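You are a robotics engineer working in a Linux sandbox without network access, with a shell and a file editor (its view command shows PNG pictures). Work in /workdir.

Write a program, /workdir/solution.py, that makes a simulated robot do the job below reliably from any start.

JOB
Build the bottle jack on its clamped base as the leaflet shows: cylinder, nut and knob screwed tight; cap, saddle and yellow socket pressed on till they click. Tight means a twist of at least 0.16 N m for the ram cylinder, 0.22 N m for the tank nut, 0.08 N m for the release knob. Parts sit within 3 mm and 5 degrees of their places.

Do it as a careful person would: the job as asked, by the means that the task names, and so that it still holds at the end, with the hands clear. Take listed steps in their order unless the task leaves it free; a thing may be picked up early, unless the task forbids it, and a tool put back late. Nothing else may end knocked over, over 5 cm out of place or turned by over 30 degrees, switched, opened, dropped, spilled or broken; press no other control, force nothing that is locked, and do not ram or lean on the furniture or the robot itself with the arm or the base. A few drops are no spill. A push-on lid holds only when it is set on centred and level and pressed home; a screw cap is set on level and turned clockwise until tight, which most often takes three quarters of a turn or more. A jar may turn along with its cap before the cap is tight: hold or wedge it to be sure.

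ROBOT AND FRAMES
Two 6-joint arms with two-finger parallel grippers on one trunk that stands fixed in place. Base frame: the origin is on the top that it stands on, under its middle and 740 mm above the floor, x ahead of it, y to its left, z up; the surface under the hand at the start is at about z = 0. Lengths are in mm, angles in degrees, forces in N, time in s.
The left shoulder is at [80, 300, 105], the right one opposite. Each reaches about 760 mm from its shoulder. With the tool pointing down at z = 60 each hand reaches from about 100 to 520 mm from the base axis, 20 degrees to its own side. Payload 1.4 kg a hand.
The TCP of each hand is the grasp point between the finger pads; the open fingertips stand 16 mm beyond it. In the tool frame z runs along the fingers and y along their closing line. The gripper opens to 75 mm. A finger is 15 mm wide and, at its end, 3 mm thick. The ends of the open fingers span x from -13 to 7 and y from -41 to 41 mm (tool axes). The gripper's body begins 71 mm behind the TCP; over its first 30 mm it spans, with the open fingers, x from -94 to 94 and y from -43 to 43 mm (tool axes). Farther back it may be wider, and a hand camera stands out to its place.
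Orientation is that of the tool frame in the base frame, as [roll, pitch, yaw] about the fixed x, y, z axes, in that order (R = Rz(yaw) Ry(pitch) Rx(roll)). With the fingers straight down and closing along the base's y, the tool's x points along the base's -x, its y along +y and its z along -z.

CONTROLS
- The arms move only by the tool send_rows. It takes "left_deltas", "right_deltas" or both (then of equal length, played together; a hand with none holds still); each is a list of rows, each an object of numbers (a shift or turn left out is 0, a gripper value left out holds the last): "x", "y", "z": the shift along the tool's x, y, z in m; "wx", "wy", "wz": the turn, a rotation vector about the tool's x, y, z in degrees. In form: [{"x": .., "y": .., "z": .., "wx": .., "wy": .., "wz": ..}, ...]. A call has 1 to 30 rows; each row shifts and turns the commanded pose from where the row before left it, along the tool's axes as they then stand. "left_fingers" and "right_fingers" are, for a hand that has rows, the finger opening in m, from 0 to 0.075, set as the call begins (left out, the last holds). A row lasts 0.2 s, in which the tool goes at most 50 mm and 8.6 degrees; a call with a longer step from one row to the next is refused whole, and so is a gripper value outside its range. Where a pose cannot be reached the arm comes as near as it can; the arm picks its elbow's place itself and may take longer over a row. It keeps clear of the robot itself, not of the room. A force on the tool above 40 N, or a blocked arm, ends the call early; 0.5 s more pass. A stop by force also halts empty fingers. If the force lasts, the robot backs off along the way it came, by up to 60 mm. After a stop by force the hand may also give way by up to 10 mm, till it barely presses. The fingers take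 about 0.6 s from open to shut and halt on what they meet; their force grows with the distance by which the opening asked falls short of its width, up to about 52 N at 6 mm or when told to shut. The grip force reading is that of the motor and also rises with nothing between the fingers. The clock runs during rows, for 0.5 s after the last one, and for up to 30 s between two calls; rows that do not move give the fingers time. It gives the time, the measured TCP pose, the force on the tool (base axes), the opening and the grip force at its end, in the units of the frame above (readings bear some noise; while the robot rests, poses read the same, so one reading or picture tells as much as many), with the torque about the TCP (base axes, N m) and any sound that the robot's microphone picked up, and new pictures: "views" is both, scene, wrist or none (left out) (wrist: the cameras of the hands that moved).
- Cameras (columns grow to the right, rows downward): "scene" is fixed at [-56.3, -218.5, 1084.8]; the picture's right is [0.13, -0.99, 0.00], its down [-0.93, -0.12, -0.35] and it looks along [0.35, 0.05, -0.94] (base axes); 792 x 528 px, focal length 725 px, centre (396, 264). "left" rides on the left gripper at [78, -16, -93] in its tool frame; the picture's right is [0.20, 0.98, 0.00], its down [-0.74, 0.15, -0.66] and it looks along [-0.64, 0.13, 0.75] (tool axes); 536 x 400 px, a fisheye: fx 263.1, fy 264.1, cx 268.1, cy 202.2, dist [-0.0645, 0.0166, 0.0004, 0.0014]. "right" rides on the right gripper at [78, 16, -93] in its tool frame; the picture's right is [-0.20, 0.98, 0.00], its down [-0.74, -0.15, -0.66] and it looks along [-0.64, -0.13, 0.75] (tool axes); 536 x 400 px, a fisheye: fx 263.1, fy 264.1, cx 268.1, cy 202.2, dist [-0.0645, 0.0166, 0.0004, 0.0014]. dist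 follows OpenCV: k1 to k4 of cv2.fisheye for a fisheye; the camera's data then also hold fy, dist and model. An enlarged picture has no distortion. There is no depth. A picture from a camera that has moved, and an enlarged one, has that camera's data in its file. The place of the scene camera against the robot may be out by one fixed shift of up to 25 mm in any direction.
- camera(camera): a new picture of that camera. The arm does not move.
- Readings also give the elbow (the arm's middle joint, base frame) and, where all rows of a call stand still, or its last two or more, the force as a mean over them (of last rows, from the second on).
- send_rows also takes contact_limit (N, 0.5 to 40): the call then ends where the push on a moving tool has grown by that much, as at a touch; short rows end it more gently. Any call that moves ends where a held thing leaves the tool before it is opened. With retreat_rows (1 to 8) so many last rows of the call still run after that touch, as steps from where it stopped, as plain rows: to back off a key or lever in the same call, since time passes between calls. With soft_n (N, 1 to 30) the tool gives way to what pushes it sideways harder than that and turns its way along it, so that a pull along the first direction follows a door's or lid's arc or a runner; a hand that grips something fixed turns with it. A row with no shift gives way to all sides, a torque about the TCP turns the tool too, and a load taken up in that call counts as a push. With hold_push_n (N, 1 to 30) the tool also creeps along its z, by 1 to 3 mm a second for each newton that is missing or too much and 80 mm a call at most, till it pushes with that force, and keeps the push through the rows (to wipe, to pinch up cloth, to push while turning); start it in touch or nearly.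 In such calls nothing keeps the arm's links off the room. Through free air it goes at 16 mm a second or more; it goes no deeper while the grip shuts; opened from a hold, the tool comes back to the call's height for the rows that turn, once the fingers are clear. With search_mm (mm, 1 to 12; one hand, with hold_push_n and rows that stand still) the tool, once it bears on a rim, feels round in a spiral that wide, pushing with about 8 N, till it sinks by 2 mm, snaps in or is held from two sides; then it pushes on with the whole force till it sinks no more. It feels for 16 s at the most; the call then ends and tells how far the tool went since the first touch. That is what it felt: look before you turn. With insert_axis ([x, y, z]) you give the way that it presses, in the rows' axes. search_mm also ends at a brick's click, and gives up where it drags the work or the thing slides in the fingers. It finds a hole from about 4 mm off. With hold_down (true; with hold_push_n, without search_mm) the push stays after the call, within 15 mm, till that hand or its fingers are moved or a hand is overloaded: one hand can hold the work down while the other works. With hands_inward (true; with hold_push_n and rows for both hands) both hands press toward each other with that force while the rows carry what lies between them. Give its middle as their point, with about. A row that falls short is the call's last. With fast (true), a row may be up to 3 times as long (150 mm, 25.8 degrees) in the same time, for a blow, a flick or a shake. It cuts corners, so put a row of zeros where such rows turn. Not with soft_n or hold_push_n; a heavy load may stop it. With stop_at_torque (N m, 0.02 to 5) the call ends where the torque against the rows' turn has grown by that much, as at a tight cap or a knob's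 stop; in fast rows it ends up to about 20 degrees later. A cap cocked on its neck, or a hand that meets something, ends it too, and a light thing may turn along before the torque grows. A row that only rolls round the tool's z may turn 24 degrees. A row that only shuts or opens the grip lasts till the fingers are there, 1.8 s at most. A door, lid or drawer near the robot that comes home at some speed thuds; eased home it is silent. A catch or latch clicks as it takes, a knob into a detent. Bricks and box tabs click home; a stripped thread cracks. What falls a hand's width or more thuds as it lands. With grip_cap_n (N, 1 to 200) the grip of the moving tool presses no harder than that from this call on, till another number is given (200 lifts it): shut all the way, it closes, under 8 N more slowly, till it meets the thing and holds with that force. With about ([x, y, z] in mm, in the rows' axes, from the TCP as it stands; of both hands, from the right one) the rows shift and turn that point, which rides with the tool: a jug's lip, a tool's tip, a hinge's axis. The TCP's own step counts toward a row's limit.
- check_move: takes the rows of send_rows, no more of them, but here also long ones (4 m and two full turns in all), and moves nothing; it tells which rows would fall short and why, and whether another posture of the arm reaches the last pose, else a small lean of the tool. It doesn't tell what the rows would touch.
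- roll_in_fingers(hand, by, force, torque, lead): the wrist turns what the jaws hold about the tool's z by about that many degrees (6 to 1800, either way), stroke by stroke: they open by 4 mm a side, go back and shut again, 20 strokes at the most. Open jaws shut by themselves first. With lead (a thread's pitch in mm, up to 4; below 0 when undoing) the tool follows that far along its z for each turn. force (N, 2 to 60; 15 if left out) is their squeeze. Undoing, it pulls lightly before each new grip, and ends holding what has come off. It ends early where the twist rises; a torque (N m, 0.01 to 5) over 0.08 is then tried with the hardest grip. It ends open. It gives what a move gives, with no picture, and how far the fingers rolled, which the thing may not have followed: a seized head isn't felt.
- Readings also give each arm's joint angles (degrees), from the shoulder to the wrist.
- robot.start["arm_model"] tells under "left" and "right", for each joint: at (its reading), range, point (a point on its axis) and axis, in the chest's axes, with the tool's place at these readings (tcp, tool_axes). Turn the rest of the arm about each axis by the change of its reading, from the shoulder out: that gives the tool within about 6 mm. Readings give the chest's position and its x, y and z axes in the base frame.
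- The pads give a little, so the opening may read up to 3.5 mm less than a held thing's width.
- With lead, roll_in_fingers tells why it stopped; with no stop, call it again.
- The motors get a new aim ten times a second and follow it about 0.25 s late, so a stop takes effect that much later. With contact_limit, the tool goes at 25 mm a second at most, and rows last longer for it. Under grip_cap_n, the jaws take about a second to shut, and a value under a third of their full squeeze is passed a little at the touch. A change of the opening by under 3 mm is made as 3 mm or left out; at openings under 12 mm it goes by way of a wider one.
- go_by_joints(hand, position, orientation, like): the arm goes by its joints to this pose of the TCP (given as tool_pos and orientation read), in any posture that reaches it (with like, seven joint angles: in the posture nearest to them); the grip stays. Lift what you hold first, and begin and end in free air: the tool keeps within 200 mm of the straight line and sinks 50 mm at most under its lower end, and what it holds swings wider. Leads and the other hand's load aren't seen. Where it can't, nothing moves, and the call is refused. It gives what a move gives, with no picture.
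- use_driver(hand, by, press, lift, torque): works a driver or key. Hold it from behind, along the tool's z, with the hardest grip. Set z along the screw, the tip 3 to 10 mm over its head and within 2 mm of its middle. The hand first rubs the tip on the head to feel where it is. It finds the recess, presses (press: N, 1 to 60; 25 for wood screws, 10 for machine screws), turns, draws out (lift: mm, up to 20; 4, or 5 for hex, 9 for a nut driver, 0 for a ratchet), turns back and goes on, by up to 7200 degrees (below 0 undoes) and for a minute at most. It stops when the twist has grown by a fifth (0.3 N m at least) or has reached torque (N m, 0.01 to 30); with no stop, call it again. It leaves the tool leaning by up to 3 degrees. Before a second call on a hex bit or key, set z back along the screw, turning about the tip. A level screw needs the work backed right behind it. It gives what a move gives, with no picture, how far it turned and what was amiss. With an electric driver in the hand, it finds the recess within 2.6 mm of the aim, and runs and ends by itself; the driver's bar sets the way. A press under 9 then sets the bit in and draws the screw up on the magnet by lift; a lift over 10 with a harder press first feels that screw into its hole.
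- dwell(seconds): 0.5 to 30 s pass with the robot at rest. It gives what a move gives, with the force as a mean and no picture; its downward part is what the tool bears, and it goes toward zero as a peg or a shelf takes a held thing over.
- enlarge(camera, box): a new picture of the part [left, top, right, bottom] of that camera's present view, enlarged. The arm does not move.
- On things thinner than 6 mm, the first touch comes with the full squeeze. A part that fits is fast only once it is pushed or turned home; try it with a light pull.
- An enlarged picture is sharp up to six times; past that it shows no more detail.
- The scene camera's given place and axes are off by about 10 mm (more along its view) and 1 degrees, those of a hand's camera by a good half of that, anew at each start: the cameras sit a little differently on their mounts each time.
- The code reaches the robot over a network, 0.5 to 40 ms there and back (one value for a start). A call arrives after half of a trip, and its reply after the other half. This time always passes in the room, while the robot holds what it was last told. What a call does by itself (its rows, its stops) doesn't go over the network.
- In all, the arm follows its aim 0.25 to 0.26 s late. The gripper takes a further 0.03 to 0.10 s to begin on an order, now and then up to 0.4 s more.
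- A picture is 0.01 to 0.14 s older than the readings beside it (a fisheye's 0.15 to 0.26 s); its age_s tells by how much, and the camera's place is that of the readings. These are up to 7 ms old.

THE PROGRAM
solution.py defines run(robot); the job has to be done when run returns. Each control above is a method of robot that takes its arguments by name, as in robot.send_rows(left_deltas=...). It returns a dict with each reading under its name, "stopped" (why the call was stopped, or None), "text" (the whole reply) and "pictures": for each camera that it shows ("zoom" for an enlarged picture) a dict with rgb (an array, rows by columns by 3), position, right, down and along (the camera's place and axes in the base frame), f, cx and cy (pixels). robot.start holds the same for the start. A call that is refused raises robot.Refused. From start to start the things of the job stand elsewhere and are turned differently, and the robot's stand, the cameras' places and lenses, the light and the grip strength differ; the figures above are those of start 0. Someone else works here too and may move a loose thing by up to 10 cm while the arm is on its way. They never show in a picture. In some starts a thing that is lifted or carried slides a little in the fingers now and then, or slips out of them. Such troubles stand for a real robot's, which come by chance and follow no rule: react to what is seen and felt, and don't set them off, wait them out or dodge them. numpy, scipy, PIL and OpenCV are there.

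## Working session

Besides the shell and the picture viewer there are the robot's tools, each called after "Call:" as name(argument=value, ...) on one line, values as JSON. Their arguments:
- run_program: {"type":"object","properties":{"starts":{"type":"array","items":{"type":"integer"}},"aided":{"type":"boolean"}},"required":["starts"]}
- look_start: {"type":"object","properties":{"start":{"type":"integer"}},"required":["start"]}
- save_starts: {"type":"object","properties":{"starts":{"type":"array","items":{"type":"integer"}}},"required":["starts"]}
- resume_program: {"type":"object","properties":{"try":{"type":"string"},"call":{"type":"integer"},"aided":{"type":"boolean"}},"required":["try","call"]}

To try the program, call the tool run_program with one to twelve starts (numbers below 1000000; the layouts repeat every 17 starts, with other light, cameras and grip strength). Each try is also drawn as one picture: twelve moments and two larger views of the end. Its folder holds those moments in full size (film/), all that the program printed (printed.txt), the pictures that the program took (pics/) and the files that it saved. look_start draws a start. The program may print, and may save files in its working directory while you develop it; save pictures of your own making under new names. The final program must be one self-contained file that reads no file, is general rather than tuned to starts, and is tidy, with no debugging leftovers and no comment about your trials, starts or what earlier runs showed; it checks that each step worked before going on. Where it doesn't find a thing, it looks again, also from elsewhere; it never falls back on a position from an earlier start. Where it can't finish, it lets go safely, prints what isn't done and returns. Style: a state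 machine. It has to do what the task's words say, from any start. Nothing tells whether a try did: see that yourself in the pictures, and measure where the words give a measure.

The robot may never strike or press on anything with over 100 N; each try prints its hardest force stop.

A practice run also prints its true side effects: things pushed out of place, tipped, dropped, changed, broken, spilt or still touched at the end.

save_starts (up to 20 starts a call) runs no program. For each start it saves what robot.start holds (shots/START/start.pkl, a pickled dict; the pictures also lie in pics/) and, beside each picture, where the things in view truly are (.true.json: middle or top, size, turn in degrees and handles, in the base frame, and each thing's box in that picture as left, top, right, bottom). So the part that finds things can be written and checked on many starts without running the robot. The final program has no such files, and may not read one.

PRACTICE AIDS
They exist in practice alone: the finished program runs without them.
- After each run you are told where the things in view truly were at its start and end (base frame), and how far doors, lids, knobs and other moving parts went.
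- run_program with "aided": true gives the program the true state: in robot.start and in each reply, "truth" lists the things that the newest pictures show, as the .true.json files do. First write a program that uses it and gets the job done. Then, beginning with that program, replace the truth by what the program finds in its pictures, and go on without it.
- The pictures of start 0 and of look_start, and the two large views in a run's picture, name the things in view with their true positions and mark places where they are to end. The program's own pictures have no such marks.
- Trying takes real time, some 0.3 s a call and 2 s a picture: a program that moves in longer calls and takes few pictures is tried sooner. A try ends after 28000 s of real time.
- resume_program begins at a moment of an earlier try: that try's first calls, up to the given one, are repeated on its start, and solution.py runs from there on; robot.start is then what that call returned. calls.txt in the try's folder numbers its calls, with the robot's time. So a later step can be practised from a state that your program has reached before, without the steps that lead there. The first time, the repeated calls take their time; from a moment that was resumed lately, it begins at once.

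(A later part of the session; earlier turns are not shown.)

```bash
cd /workdir; cat src/h_cell.py
```

```text
# ---------------------------------------------------------------------------
# The work cell: robot, cameras and what is known of the things
# ---------------------------------------------------------------------------

WALL = Shape(Hull(box(-1500, 1500, 385, 600, 0, 1500).corners, [(0, 1), (2, 6)]))
PIXELS_PER_MM = 6.0
FREE_VIEW = unit((0, -0.36, 1))
FOOT_PLATES = Shape(*(box(x - 38, x + 38, y - 102, y + 102, 0, 3) for x, y, _ in ARM_FOOT.values()))
JACK_FRAME = np.array([(-75, -45, 0), (-75, -25, 25), (-45, 55, 0), (118, 55, 0), (148, -25, 25), (148, -45, 0),
                       (118, -65, 0), (-45, -65, 0), (92, 28, 90)])
GREYS = {"black", "steel", "white", "any"}


def resting(across, yaw=3.0):
    """How far a thing that rests on the table may be off."""
    return spreads(across, across, 0.3, 0.2, 0.2, yaw)


class Cell:
    def __init__(self, robot):
        self.robot, self.reply = robot, robot.start
        self.lenses = robot.start["pictures"]
        mounts = {hand: inv(reading_pose(self.reply, hand)) @ camera_pose(self.lenses[hand]) for hand in HANDS}
        self.rig = Rig(dict(mounts, scene=camera_pose(self.lenses["scene"])))
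        self.arms = {hand: Arm(self, hand) for hand in HANDS}
        self.things, self.built, self.heard = {}, [], []
        self.absent = set()
        self.chance = np.random.default_rng(0)

    def call(self, control, **arguments):
        try:
            self.reply = getattr(self.robot, control)(**arguments)
        except self.robot.Refused as why:
            raise Setback(f"the robot refused a move ({why})") from None
        for arm in self.arms.values():
            arm.note_reply()
        self.heard += re.findall(r"snap|click|pop|crack|thud", " ".join(re.findall(r"heard:.*", self.reply["text"])))
        trace(self, control, arguments)  # dev
        return self.reply

    def missing(self):
        """The things that are still to be looked for."""
        accounted = {*self.things, *self.absent, *(arm.held for arm in self.arms.values())}
        return [name for name in COLOURS if name not in accounted]

    def obstacles(self):
        """Shape, pose and extra berth of all that the arms must keep off."""
        known = {name: (SHAPES[name], T, 8 if name == "leaflet" else 0) for name, T in self.things.items()}
        if "jack" in self.things:
            known["wall"] = WALL, self.things["jack"], 0
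        return known

    # -- pictures ------------------------------------------------------------

    def stance(self, camera):
        return self.arms[camera].stance() if camera in HANDS else None

    def pixels(self, camera, X):
        """Where points of the camera's frame lie in its plain picture."""
        lens = self.lenses[camera]
        xy = X[:, :2] / np.maximum(X[:, 2:], 1.0)
        if lens.get("model") == "fisheye":
            r = np.linalg.norm(xy, axis=1, keepdims=True) + 1e-9
            angle = np.arctan(r)
            xy = xy / r * angle * np.polyval(np.r_[lens["dist"][::-1], 1], angle ** 2)
        return xy * (lens["f"], lens.get("fy", lens["f"])) + (lens["cx"], lens["cy"])

    def shoot(self, camera, points=None):
        """An enlarged picture that takes in these points of the base frame, or the camera's free view."""
        size = np.array(self.lenses[camera]["rgb"].shape[1::-1])
        sharpest = math.inf
        if points is not None:
            X = apply(inv(self.rig.camera(self.stance(camera))), points)
            uv, sharpest = np.clip(self.pixels(camera, X), 0, size), PIXELS_PER_MM * max(X[:, 2].mean(), 50)
            middle, half = (uv.min(0) + uv.max(0)) / 2, np.maximum(np.ptp(uv, axis=0) / 2, size[1] / 13)
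            frame = np.r_[np.maximum(middle - half, 0), np.minimum(middle + half, size)]
        else:
            frame = np.tile(size, 2) * ((0.2, 0.08, 0.8, 0.62) if camera in HANDS else (0, 0, 1, 1))
        picture = Picture(self.robot.enlarge(camera=camera, box=[int(v) for v in frame])["pictures"]["zoom"], sharpest)
        picture.camera, picture.stance = camera, None
        picture.robot = np.vstack([MAST] + [link_spheres(hand, arm.q)[0, :12] if hand == camera else arm.body()
                                            for hand, arm in self.arms.items()])
        if camera in HANDS:
            arm = self.arms[camera]
            q = joints_for(camera, picture.told @ inv(self.rig.mounts[camera]))
            picture.stance = Stance(camera, q, arm.play, arm.load)
        return picture

    def cover(self, picture, ignore=()):
        """A test for which points of a picture's frame lie behind the robot or known things."""
        to_camera = inv(self.rig.camera(picture.stance))
        covers = [(SHAPES[name], inv(to_camera @ T), -0.3) for name, T in self.things.items() if name not in ignore]
        spheres = picture.robot[:0] if "robot" in ignore else picture.robot
        if "robot" not in ignore:
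            covers.append((FOOT_PLATES, inv(to_camera), 0))
        if picture.camera in HANDS and "robot" not in ignore:
            arm, mount = self.arms[picture.camera], self.rig.mount(picture.camera)
            covers.append((hand_shape(round(arm.value("gripper_width"))), mount, 0.5))
            if arm.held is not None and arm.held not in ignore:
                covers.append((SHAPES[arm.held], inv(arm.grip) @ mount, 0.6))
        centres, radii = apply(to_camera, spheres[:, :3]), spheres[:, 3]
        in_view = picture.contains(picture.project(centres), -2 * picture.f * (radii / np.maximum(centres[:, 2], 1))[:, None])
        centres, radii = centres[in_view], radii[in_view]

        def hidden(X):
            along = np.clip(unit(X) @ centres.T, 0, None)
            hit = (((centres ** 2).sum(1) - along ** 2 < radii ** 2) & (along < np.linalg.norm(X, axis=1)[:, None])).any(1)
            for shape, back, margin in covers:
                Y, eye = apply(back, X), back[:3, 3]
                near = np.linalg.norm(np.cross(unit(Y - eye), shape.middle - eye), axis=1) < shape.radius + 2
                if near.any():
                    hit[near] |= shape.hides(Y[near], eye, margin)
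            return hit

        return hidden

    def viewpoints(self, arm, target, distances, slants):
        """Tool poses, clear of everything, from which the hand's camera sees a point beside its fingers."""
        looks = np.array([rot(EZ * turn) @ rot(EY * (180 - slant)) @ rot(EZ * roll) @ swing(FREE_VIEW, EZ)
                          for slant in slants for turn in range(0, 360, 30) for roll in range(0, 360, 30)])
        T = np.tile(np.eye(4), (len(distances), len(looks), 1, 1))
        T[..., :3, :3] = looks
        T[..., :3, 3] = target - np.array(distances)[:, None, None] * (looks @ FREE_VIEW)
        T = T.reshape(-1, 4, 4) @ inv(self.rig.mount(arm.hand))
        T = T[arm.margin(T) > 4]
        return T[arm.clearance(T, arm.spheres()) > 30] if len(T) else T

    def go_to_first(self, arm, poses):
        """Take a hand to the first of these poses that it has a clear way to."""
        if len(poses):
            arm.other().park()
        for T in poses[:5]:
            path = arm.route(T)
            if path is not None:
                arm.follow(path)
                return True
        return False

    def look_at(self, target, distances, slants, name=None, shun=()):
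        """Bring a hand's camera to where it has a point in plain view, away from shunned places; gives the hand."""
        options = []
        for arm in self.arms.values():
            poses = self.viewpoints(arm, target, distances, slants)
            if not len(poses):
                continue
            eyes = (poses @ self.rig.mount(arm.hand))[:, :3, 3]
            costs = (np.abs(arm.joints(poses) - arm.q).max(1) / 200 + np.linalg.norm(eyes - target, axis=1) / 150
                     + abs(norm(target - ARM_FOOT[arm.hand]) - 350) / 150 - unit(eyes - target)[:, 2])
            spots = target + np.vstack([np.eye(3), -np.eye(3)[:2]]) * (0.6 * SHAPES[name].radius if name else 5)
            X, E = np.repeat(spots, len(eyes), 0), np.tile(eyes, (len(spots), 1))
            for other, T in self.things.items():
                if other != name:
                    costs += SHAPES[other].hides(apply(inv(T), X), apply(inv(T), E), 0).reshape(len(spots), -1).sum(0)
            for place in shun:
                costs += 3 * ramp(unit(eyes - target) @ unit(place - target), 0.6, 1)
            options.append((costs.min(), arm, poses[np.argsort(costs)]))
        for _, arm, poses in sorted(options, key=lambda option: option[0]):
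            if self.go_to_first(arm, poses):
                return arm.hand
        return "scene"

    def eye(self, camera):
        return self.rig.camera(self.stance(camera))[:3, 3]

    def fit(self, picture, name, T, cov):
        """An unrefined fit of a thing that should be at T."""
        eye = self.rig.camera(picture.stance)
        guess, doubt = self.rig.expect_thing(picture.stance, T)
        return self.fit_in_view(picture, name, guess, 2 * doubt + both(eye).T @ cov @ both(eye))

    def fit_in_view(self, picture, name, guess, cov):
        colour = COLOURS[name]
        unlike = [other for other, its in dict(COLOURS, robot="black").items()
                  if its != colour and "any" not in (its, colour) and not {its, colour} <= GREYS]
        return Fit(picture, SHAPES[name], guess, cov, self.cover(picture, [name]), colour, self.cover(picture, [name] + unlike))

    def place(self, fit):
        """A fitted pose in the base frame."""
        return self.rig.camera(fit.picture.stance) @ fit.T

    def sight(self, camera, name, T, cov):
        """A thing's pose as one camera sees it, given where it should be; None if it is not there."""
        shape = SHAPES[name]
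        spare = 3 + 2.5 * np.sqrt(cov.diagonal()[:3])
        picture = self.shoot(camera, apply(T, shape.corners) + unit((shape.corners - shape.middle) @ T[:3, :3].T) * spare)
        fit = self.fit(picture, name, T, cov)
        turns = (0, -12, 12, -24, 24) if name == "nut" and cov[5, 5] > 100 else (0,)
        fit.search([fit.guess @ spin(turn) for turn in turns], 2 + len(turns))
        log("sight", camera, name, fit.score, fit.fill, fit.share, twist_between(T, self.place(fit)))  # dev
        keep(picture, name, fit)  # dev
        return self.place(fit) if fit.good() else None

    def sight_held(self, arm, slide, pivot):
        """Measure how a hand holds its part, which may have slid (mm) and pivoted (degrees) between the pads."""
        shape, mount = SHAPES[arm.held], self.rig.mount(arm.hand)
        corners = shape.corners + unit(shape.corners - shape.middle) * (2 + 1.5 * slide)
        picture = self.shoot(arm.hand, apply(arm.tool() @ arm.grip, corners))
        lever = both(mount).T @ twist_columns(np.eye(3), 4 * EZ, arm.grip[:3, 3])
        cov = lever @ spreads(slide, 0.4, slide, 0.5, pivot, 0.5) @ lever.T
        variants = [inv(mount) @ pose(4 * EZ, rot(EY * a)) @ pose(-4 * EZ) @ arm.grip
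                    for a in sorted(range(-3 * int(pivot / 1.2), 3 * int(pivot / 1.2) + 1, 3), key=abs)]
        fit = self.fit_in_view(picture, arm.held, variants[0], cov).search(variants)
        log("held", arm.held, fit.score, fit.fill, fit.share, twist_between(arm.tool() @ arm.grip, arm.tool() @ mount @ fit.T))  # dev
        keep(picture, arm.held + "_held", fit)  # dev
        if fit.good():
            arm.grip = mount @ fit.T
        return fit.good()

    # -- calibration ---------------------------------------------------------

    def sight_fingers(self, arm):
        """Measure where the hand's camera sits against its fingers."""
        opening = arm.value("gripper_width")
        picture = self.shoot(arm.hand, apply(arm.tool(), [(0, side * (opening / 2 + 22), z)
                                                           for side in (1, -1) for z in (28, -25)]))
        guess, cov = self.rig.prior(self.rig.expect_fingers, picture.stance)
        nearer = unit(guess[:3, 3]) * min(6.0, math.sqrt(cov[2, 2]))
        fit = Fit(picture, hand_shape(opening), guess, cov).search([shifted(guess, nearer * k) for k in (0, -1, 1)], 5)
        log("fingers", arm.hand, opening, fit.score, twist_between(guess, fit.T))  # dev
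        if fit.score > 0.55:
            self.rig.learn(self.rig.expect_fingers, picture.stance, fit)
        return fit.score > 0.55

    def sight_jack(self, camera, picture=None):
        """Measure a camera's pose against the jack's base, and learn from it."""
        picture = picture or self.shoot(camera, apply(self.rig.jack(), JACK_FRAME))
        guess, cov = self.rig.prior(self.rig.expect_jack, picture.stance)
        cov = cov + spreads(1, 1, 1, 0.2, 0.2, 0.2)
        sight = unit(guess[:3, 3])
        depth, roll = math.sqrt(sight @ cov[:3, :3] @ sight), math.sqrt(sight @ cov[3:, 3:] @ sight)
        variants = [twisted(guess, np.r_[sight * a, sight * b]) for a in ((0, -12, 12) if depth > 6 else (0,))
                    for b in ((0, -3.5, 3.5, -7, 7) if roll > 2 else (0,))]
        fit = Fit(picture, SHAPES["jack"], guess, cov, self.cover(picture, ["jack"])).search(variants)
        good = fit.score > 0.5 and fit.share > 0.25
        log("jack", camera, fit.score, fit.share, twist_between(guess, fit.T))  # dev
        keep(picture, "jack", fit)  # dev
        return self.learn_from(fit) if good else None

    def learn_from(self, fit):
        """Add a fit of the jack to the calibration; what is known of the things moves along with the jack."""
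        before = self.rig.jack()
        self.rig.learn(self.rig.expect_jack, fit.picture.stance, fit)
        self.things = {name: self.rig.jack() @ inv(before) @ T for name, T in dict(self.things, jack=before).items()}
        return self.place(fit)

    def calibrate(self, arm):
        """Look at the fingers, then at the jack from the postures that tell most about the arm's errors."""
        def news(T):
            _, J, scatter = self.rig.expect_jack(Stance(arm.hand, arm.joints(T)))
            return np.linalg.slogdet(J @ self.rig.cov @ J.T + 3 * scatter)[1] - np.linalg.slogdet(scatter)[1]

        openings, sightings = [25, 75], 0
        for _ in range(12):
            poses = self.viewpoints(arm, apply(self.rig.jack(), (36, 0, 20)), (280, 350, 430, 520), (15, 32, 48, 60))
            poses = sorted(self.chance.permutation(poses)[:12], key=news, reverse=True)
            if not self.go_to_first(arm, poses):
                continue
            if openings and arm.jaws(openings[0]) and self.sight_fingers(arm):
                openings.pop(0)
            sightings += self.sight_jack(arm.hand) is not None
            if sightings >= 5 and not openings:
                break
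        return sightings >= 2
```

```bash
cd /workdir; cat src/i_plan.py src/k_work.py
```

```text
# ---------------------------------------------------------------------------
# The parts, in the leaflet's order, and how to get each to its seat
# ---------------------------------------------------------------------------

@dataclasses.dataclass(frozen=True)
class Part:
    seat: tuple          # its foot in the jack's frame, when home
    width: float         # across the grip
    band: tuple          # the heights between which it can be gripped
    heights: tuple       # where to grip it
    squeeze: float       # N
    mass: float          # kg
    clear: float         # it is free of the jack this far over the seat,
    fine: float          # the close fit begins here,
    stop: float = 0.0    # and here it meets its thread or its catch
    onto: str = "jack"   # the thing that centres it
    clicks: bool = False
    pitch: float = 0.0
    torque: float = 0.0  # N m that count as tight
    lean: float = 20.0   # the favoured lean of the tool
    yaws: int = 24       # like grips around its axis


PARTS = {
    "knob": Part((50, -40, 22), 23.7, (22.5, 32), (27,), 35, 0.04, 12, 12, 7.5, pitch=1.25, torque=0.08, lean=10),
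    "cap": Part((50, 34, 24), 18, (1, 13.4), (8, 10.5), 35, 0.01, 8, 8, 1.5, clicks=True, lean=10),
    "seal": Part((0, 0, 18), 58, (0, 3.4), (1.8,), 14, 0.01, 9, 9, lean=0),
    "cylinder": Part((0, 0, 18), 32, (10, 101), (70, 85), 45, 0.25, 9, 8.6, 4.5, pitch=1.5, torque=0.16),
    "ram": Part((0, 0, 18), 24, (114, 132.5), (125,), 50, 0.42, 112, 112, onto="cylinder", lean=30),
    "tank": Part((0, 0, 22), 56, (5, 99), (65, 80), 35, 0.25, 139, 4.6, lean=30),
    "nut": Part((0, 0, 122), 44, (10.5, 22.5), (17.5, 19), 35, 0.15, 39, 20.5, 4.5, "ram", pitch=1.5, torque=0.22, yaws=6),
    "saddle": Part((0, 0, 152), 30, (0.5, 15), (8,), 50, 0.07, 8, 8, 1.5, "ram", clicks=True),
    "plunger": Part((92, -2, 24), 12, (39, 58), (50,), 35, 0.05, 36, 36),
    "socket": Part((92, 5, 74), 19, (22.3, 22.3), (22.3,), 50, 0.05, 10, 10, 6.5, clicks=True, lean=10, yaws=1),
}
FINGERS_DOWN = np.diag([-1.0, 1.0, -1.0])
HOVER = 14.0
IMPOSSIBLE = -1000.0


def jaw_opening(name, gap=5.0):
    return min(75.0, PARTS[name].width + 2 * gap + 6 * (name == "nut"))


@functools.lru_cache(maxsize=None)
def grasps(name):
    """Tool poses in the part's frame, the worth of each, and its three ways out (shifts in the tool's axes)."""
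    part, shape, found = PARTS[name], SHAPES[name], []
    if name == "socket":
        frames = [pose((0, y, 0)) @ spin(yaw) for y in (2, 10) for yaw in (90, -90)]
        contact = np.linspace((0, -31, 22.3), (0, 31, 22.3), 80)
    else:
        frames, contact = [np.eye(4)], np.outer(np.linspace(*part.band, 80), EZ)
    length = norm(contact[-1] - contact[0])
    hand, shut = hand_spheres(part.width + 6), np.vstack([hand_spheres(0), hand_spheres(part.width / 2)])
    depths = (9.5, 13.5) if name == "seal" else (0, 4, 8, 10.5) if length < 20 or name == "socket" else (0,)
    for frame, lean, height, depth in itertools.product(frames, range(-170, 181, 10), part.heights, depths):
        G = frame @ pose(height * EZ, rot(EY * -lean) @ FINGERS_DOWN) @ pose(-depth * EZ)
        x, _, z = apply(inv(G), contact).T
        pad = length * np.mean((z < 16) & (z > -14) & (x < 6) & (x > 0.886 * z - 20))
        if (shape.distance(apply(G, hand[:, :3]), 45) - hand[:, 3] < 2 + 2 * (hand[:, 2] < -60)).any():
            continue
        ways = []
        for way in WAYS_OUT:
            reaches = np.arange(10, 125, 5)
            gaps = (shape.distance(apply(G, shut[:, :3] + reaches[:, None, None] * way), 55) - shut[:, 3]).min(1)
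            hits = (shape.distance(apply(G, hand[:, :3] + reaches[:, None, None] * way), 45) - hand[:, 3]).min() < 0
            ways.append(way * reaches[np.argmax(gaps > 12)] if gaps.max() > 12 and not hits else np.full(3, np.nan))
        found.append((G, 3 * min(pad / min(length, 18), 1) - 3 - abs(lean - part.lean) / 40 - depth / 30 - 2 * (depth > 12), ways))
    return tuple(np.array(column) for column in zip(*found))


def raised(T, height):
    T = np.array(T)
    T[..., 2, 3] += height
    return T


def backed_off(T, way):
    T = np.array(T)
    T[..., :3, 3] += (T[..., :3, :3] @ way[..., None])[..., 0]
    return T


class Site:
    """A pose of a part, and how well each grasp of each hand can take or leave it there."""

    def __init__(self, cell, name, T, lift, seat=False):
        self.cell, self.name, self.T, self.lift, self.seat = cell, name, T, lift, seat
        self.screwing = seat and PARTS[name].pitch > 0
        yaws = 24 if self.screwing else PARTS[name].yaws
        self.turns = np.array([spin(360 * k / yaws) for k in range(yaws)])
        G, _, ways = grasps(name)
        tools = T @ self.turns @ G[:, None]
        self.merit, self.checked = np.full((2, *tools.shape[:2], 3), IMPOSSIBLE), False
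        for merit, arm in zip(self.merit, cell.arms.values()):
            g, k = np.nonzero(tools[..., 2, 2] < -0.15)
            reach = arm.margin(tools[g, k]) > 2
            g, k = g[reach], k[reach]
            margin = np.min([arm.margin(raised(tools[g, k], height)) for height in (0, lift)], 0)
            sideways = np.abs(arm.joints(tools[g, k])[:, 4:]) @ (1 / 150, 1 / 300)
            for w in range(3):
                least = np.minimum(margin, arm.margin(backed_off(tools[g, k], ways[g, w])) + 1)
                merit[g, k, w] = np.where(least > 2, np.minimum(least - 8, 0) / 5 - sideways - 0.4 * w, IMPOSSIBLE)
        self.sum_up()

    def check_room(self):
        """Take into account what stands around."""
        G, _, ways = grasps(self.name)
        tools, spheres = self.T @ self.turns @ G[:, None], hand_spheres(jaw_opening(self.name, 4))
        lowest = 2 + 6 * self.seat if self.name == "seal" else -3 * (self.seat and PARTS[self.name].clicks)
        for merit, arm in zip(self.merit, self.cell.arms.values()):
            room = np.full(tools.shape[:2], -1.0)
            pending = merit.max(2) > IMPOSSIBLE
            for height in (self.lift, lowest):
                if pending.any():
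                    gaps = arm.clearance(raised(tools[pending], height), spheres, [self.name], False)
                    room[pending] = gaps if height == self.lift else np.minimum(room[pending], gaps)
                    pending &= room > 0
            for w in range(3):
                g, k = np.nonzero(pending & (merit[..., w] > IMPOSSIBLE))
                gaps = np.full(room.shape, -1.0)
                if len(g):
                    gaps[g, k] = np.min([room[g, k]] + [
                        arm.clearance(backed_off(tools[g, k], ways[g, w] * share), spheres, [self.name], False)
                        for share in (0.45, 1)], 0)
                merit[..., w] = np.where(gaps > 0, merit[..., w] - 6 / (np.abs(gaps) + 1.5), IMPOSSIBLE)
                pending &= gaps < np.minimum(room, 6)
        self.checked = True
        self.sum_up()

    def sum_up(self):
        self.total = self.merit.max(3)
        if self.screwing:
            free = np.cumprod([np.roll(self.total > -4, k, axis=2) for k in range(1, 9)], 0)
            self.sweep = 15 * free.sum(0)
            self.total = np.where(self.sweep >= 60, self.total + (self.sweep - 120) / 40, IMPOSSIBLE)
        self.worth = self.total.max(2)

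    def hold(self, hand, g):
        """The best way for a hand to use a grasp here."""
        G, _, ways = grasps(self.name)
        k = self.total[hand, g].argmax()
        return Hold(self.cell.arms[HANDS[hand]], self.T, self.turns[k] @ G[g], ways[g, self.merit[hand, g, k].argmax()],
                    self.lift, self.sweep[hand, g, k] if self.screwing else 0)


@dataclasses.dataclass
class Hold:
    arm: Arm
    part: np.ndarray    # the part's pose
    grasp: np.ndarray   # the tool in the part's frame
    way: np.ndarray     # the way out of it
    lift: float
    sweep: float        # degrees that the tool can turn clockwise from here

    def tool(self):
        return self.part @ self.grasp


def best_chain(sites):
    """The best chain of legs from the first site to the last, each leg a pair of holds; and its worth."""
    grasp_worth = grasps(sites[0].name)[1]
    while True:
        worth = np.array([site.worth + grasp_worth / 2 for site in sites]).reshape(len(sites), -1)
        legs = np.array([(worth + row).max(1) for row in worth]) - 3
        chains, totals = [[0, k] for k in range(len(sites))], legs[0]
        for _ in range(2):
            longer = totals[:, None] + legs
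            chains = [chains[via] + [k] if longer[via, k] > totals[k] else chains[k]
                      for k, via in enumerate(longer.argmax(0))]
            totals = np.maximum(totals, longer.max(0))
        chain = chains[-1]
        if totals[-1] < IMPOSSIBLE / 2:
            return [], IMPOSSIBLE
        unchecked = [sites[k] for k in chain if not sites[k].checked]
        if not unchecked:
            choices = [divmod(int((worth[a] + worth[b]).argmax()), len(grasp_worth)) for a, b in zip(chain, chain[1:])]
            return [(sites[a].hold(*c), sites[b].hold(*c)) for a, b, c in zip(chain, chain[1:], choices)], totals[-1] + 3
        unchecked[0].check_room()


# ---------------------------------------------------------------------------
# Handling: take a part, set it on its seat, fasten it, let go
# ---------------------------------------------------------------------------

def close_on(arm, name):
    """Shut the fingers on a part; if they meet its wider foot, try again a little higher."""
    part = PARTS[name]
    for _ in range(4):
        width = arm.jaws(0, part.squeeze)
        arm.forget_lag(1)
        if part.width - 5 < width < part.width + 2:
            return
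        arm.jaws(jaw_opening(name))
        if width < part.width:
            break
        arm.settle(raised(arm.tool(), 1.5), 0.6)
    raise Setback(f"the fingers did not close on the {name}")


def take(cell, name, hold):
    """Look at a part from close by and grip it."""
    arm = hold.arm
    arm.jaws(jaw_opening(name, 8))
    arm.travel(backed_off(hold.tool(), hold.way))
    for share, doubt in ((0.4, 5.0), (0.0, 1.5)):
        seen = cell.sight(arm.hand, name, hold.part, resting(doubt))
        if seen is None:
            raise Setback(f"the {name} is not where it was")
        hold.part = cell.things[name] = seen
        if share:
            arm.settle(backed_off(hold.tool(), hold.way), tolerance=4, tries=2)
        arm.line(backed_off(hold.tool(), hold.way * share + unit(hold.way) * 2), step=8, lead=0.5)
    arm.settle(hold.tool())
    close_on(arm, name)
    seen = cell.sight(arm.hand, name, hold.part, spreads(1, 1, 0.3, 0.7, 0.7, 3))
    arm.held, arm.grip = name, inv(arm.tool()) @ (hold.part if seen is None else seen)
    del cell.things[name]


def lift(cell, arm, height):
    """Take over the held part's weight and draw it straight up."""
    start = arm.tool()
    arm.load = PARTS[arm.held].mass
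    arm.press(start, 0)
    for level in np.linspace(0, height + 6, 6 if height > 20 else 2)[1:]:
        arm.nudge(raised(start, level), arm.grip[:3, 3])
    cell.sight_held(arm, 1, 1)


def find_seat(cell, arm, name):
    """The part's seat as this hand's camera sees it from where it is."""
    part = PARTS[name]
    jack = cell.sight_jack(arm.hand)
    jack = cell.rig.jack() if jack is None else jack
    seat = jack @ pose(part.seat)
    if part.onto != "jack":
        under = jack @ pose(PARTS[part.onto].seat)
        seen = cell.sight(arm.hand, part.onto, under, spreads(0.5, 0.5, 0.3, 0.2, 0.2, 0.1))
        if seen is not None:
            top = SHAPES[part.onto].high * EZ
            seat = shifted(seat, (apply(seen, top) - apply(under, top)) * (1, 1, 0))
    return seat


def tool_over(arm, seat, height):
    """The tool pose that puts the held part straight over its seat, at about the tool's present heading."""
    lying = inv(seat) @ arm.tool() @ arm.grip
    turn = 0.0 if arm.held == "socket" else heading(lying[:3, 0])
    return seat @ pose(height * EZ) @ spin(turn) @ inv(arm.grip)


def height_over(arm, seat):
    return (inv(seat) @ arm.tool() @ arm.grip)[2, 3]


def lower(arm, seat, height, step):
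    """Bring the held part down its seat's axis, correcting its course at each step."""
    while True:
        now = height_over(arm, seat)
        arm.nudge(tool_over(arm, seat, max(height, now - step)), arm.grip[:3, 3])
        if now - step <= height:
            return


def steer_in(cell, arm, seat, fine):
    """Guide the held part into the mouth of its fit, a millimetre at a time."""
    for _ in range(24):
        off = (inv(seat) @ arm.tool() @ arm.grip)[:3, 3]
        if off[2] < fine - 3 or arm.push() > 3.5:
            break
        astray = norm(off[:2]) > 0.6 and fine < off[2] < fine + 2.5
        arm.nudge(tool_over(arm, seat, off[2] - 1.3 * (not astray)), arm.grip[:3, 3])
    log("entered", off, (inv(cell.rig.jack()) @ seat)[:3, 3])  # dev


def sink(arm, seat):
    """Let the held part down along whatever guides it, till it rests."""
    for _ in range(40):
        height = height_over(arm, seat)
        if arm.push() > 4.5 or height < -8:
            return
        arm.line(raised(arm.tool(), -np.clip(height / 3, 2, 10)), 6, lead=np.array([0.8, 0.8, 1, 1, 1, 1]))


def wiggle(arm, seat, radius):
    """Rub the held part round on the rim that it rests on, so that it finds its fit."""
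    middle = tool_over(arm, seat, height_over(arm, seat))
    angles = np.linspace(0, 4 * math.pi, 25)
    radii = radius * np.sin(angles / 4)
    aims = [arm.aim_for(shifted(middle, (r * math.cos(a), r * math.sin(a), 0)), 2.5) for a, r in zip(angles, radii)]
    arm.send(glide(arm.aim, aims[0], 6) + aims[1:])
    arm.press(tool_over(arm, seat, height_over(arm, seat)), 0)


def set_on(cell, name, hold):
    """Carry the held part over its seat and let it down into it; gives the seat as seen."""
    arm, part = hold.arm, PARTS[name]
    arm.travel(raised(hold.tool(), hold.lift))
    cell.sight_held(arm, 2, 2)
    seat = find_seat(cell, arm, name)
    lower(arm, seat, part.clear + 8, 10)
    lower(arm, seat, part.fine + 5, 20)
    cell.sight_held(arm, 0.5, 0.5)
    seat = find_seat(cell, arm, name)
    steer_in(cell, arm, seat, part.fine)
    for radius in (2.0, 3.0, 4.0, 3.0, None):
        sink(arm, seat)
        cell.sight_held(arm, 1, 1)
        tips = -apply(inv(arm.grip), 16 * EZ)[2] * (name == "seal")
        log("stalled", (inv(seat) @ arm.tool() @ arm.grip)[:3, 3], tips)  # dev
        if height_over(arm, seat) < max(part.stop, tips) + 2:
            return seat
        if radius:
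            wiggle(arm, seat, radius)
    raise Setback(f"the {name} does not go onto its seat")


def screw(cell, arm, seat, sweep):
    """Turn the held part clockwise, stroke by stroke, till it takes well over its torque."""
    name, part = arm.held, PARTS[arm.held]
    sweep -= sweep % (360 // part.yaws)
    arm.load, height = 0.0, max(part.stop, height_over(arm, seat))
    home = tool_over(arm, seat, 0)

    def turned(angles):
        return [seat @ spin(-a) @ inv(seat) @ raised(home, max(height - part.pitch * a / 360, 0)) for a in angles]

    for _ in range(int((part.stop / part.pitch + 3) * 360 / sweep)):
        aims = [arm.aim_for(T, 2.5) for T in turned(np.arange(0, sweep + 1, 6))]
        arm.send(glide(arm.aim, aims[0], 6) + aims[1:], rest=0)
        log("stroke", height, height_over(arm, seat), arm.twist())  # dev
        tight = arm.twist() > part.torque + 0.05 and arm.twist(5) > part.torque + 0.11
        arm.relax()
        arm.jaws(jaw_opening(name))
        height -= part.pitch * sweep / 360
        aims = [arm.aim_for(raised(T, 0.5)) for T in turned(np.arange(sweep, -1, -7.5))]
        arm.send(glide(arm.aim, aims[1], 6) + aims[2:], rest=1)
        if tight:
            return
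        arm.settle(turned([0])[0], 1.4, 3)
        close_on(arm, name)
    raise Setback(f"the {name} does not get tight")


def click(cell, arm, seat):
    """Press the held part straight down, harder and harder, till it is heard to snap on."""
    for force in range(6, 33, 2):
        if cell.heard[-1:] in (["snap"], ["click"]):
            return
        arm.press(tool_over(arm, seat, height_over(arm, seat)), force)
    raise Setback(f"the {arm.held} does not click")


def let_go(cell, arm):
    """Leave the held part where it rests, and draw the hand back."""
    name = arm.held
    arm.load = 0.0
    arm.relax()
    cell.things[name] = arm.tool() @ arm.grip
    arm.jaws(jaw_opening(name))
    arm.held = None
    arm.withdraw()
```

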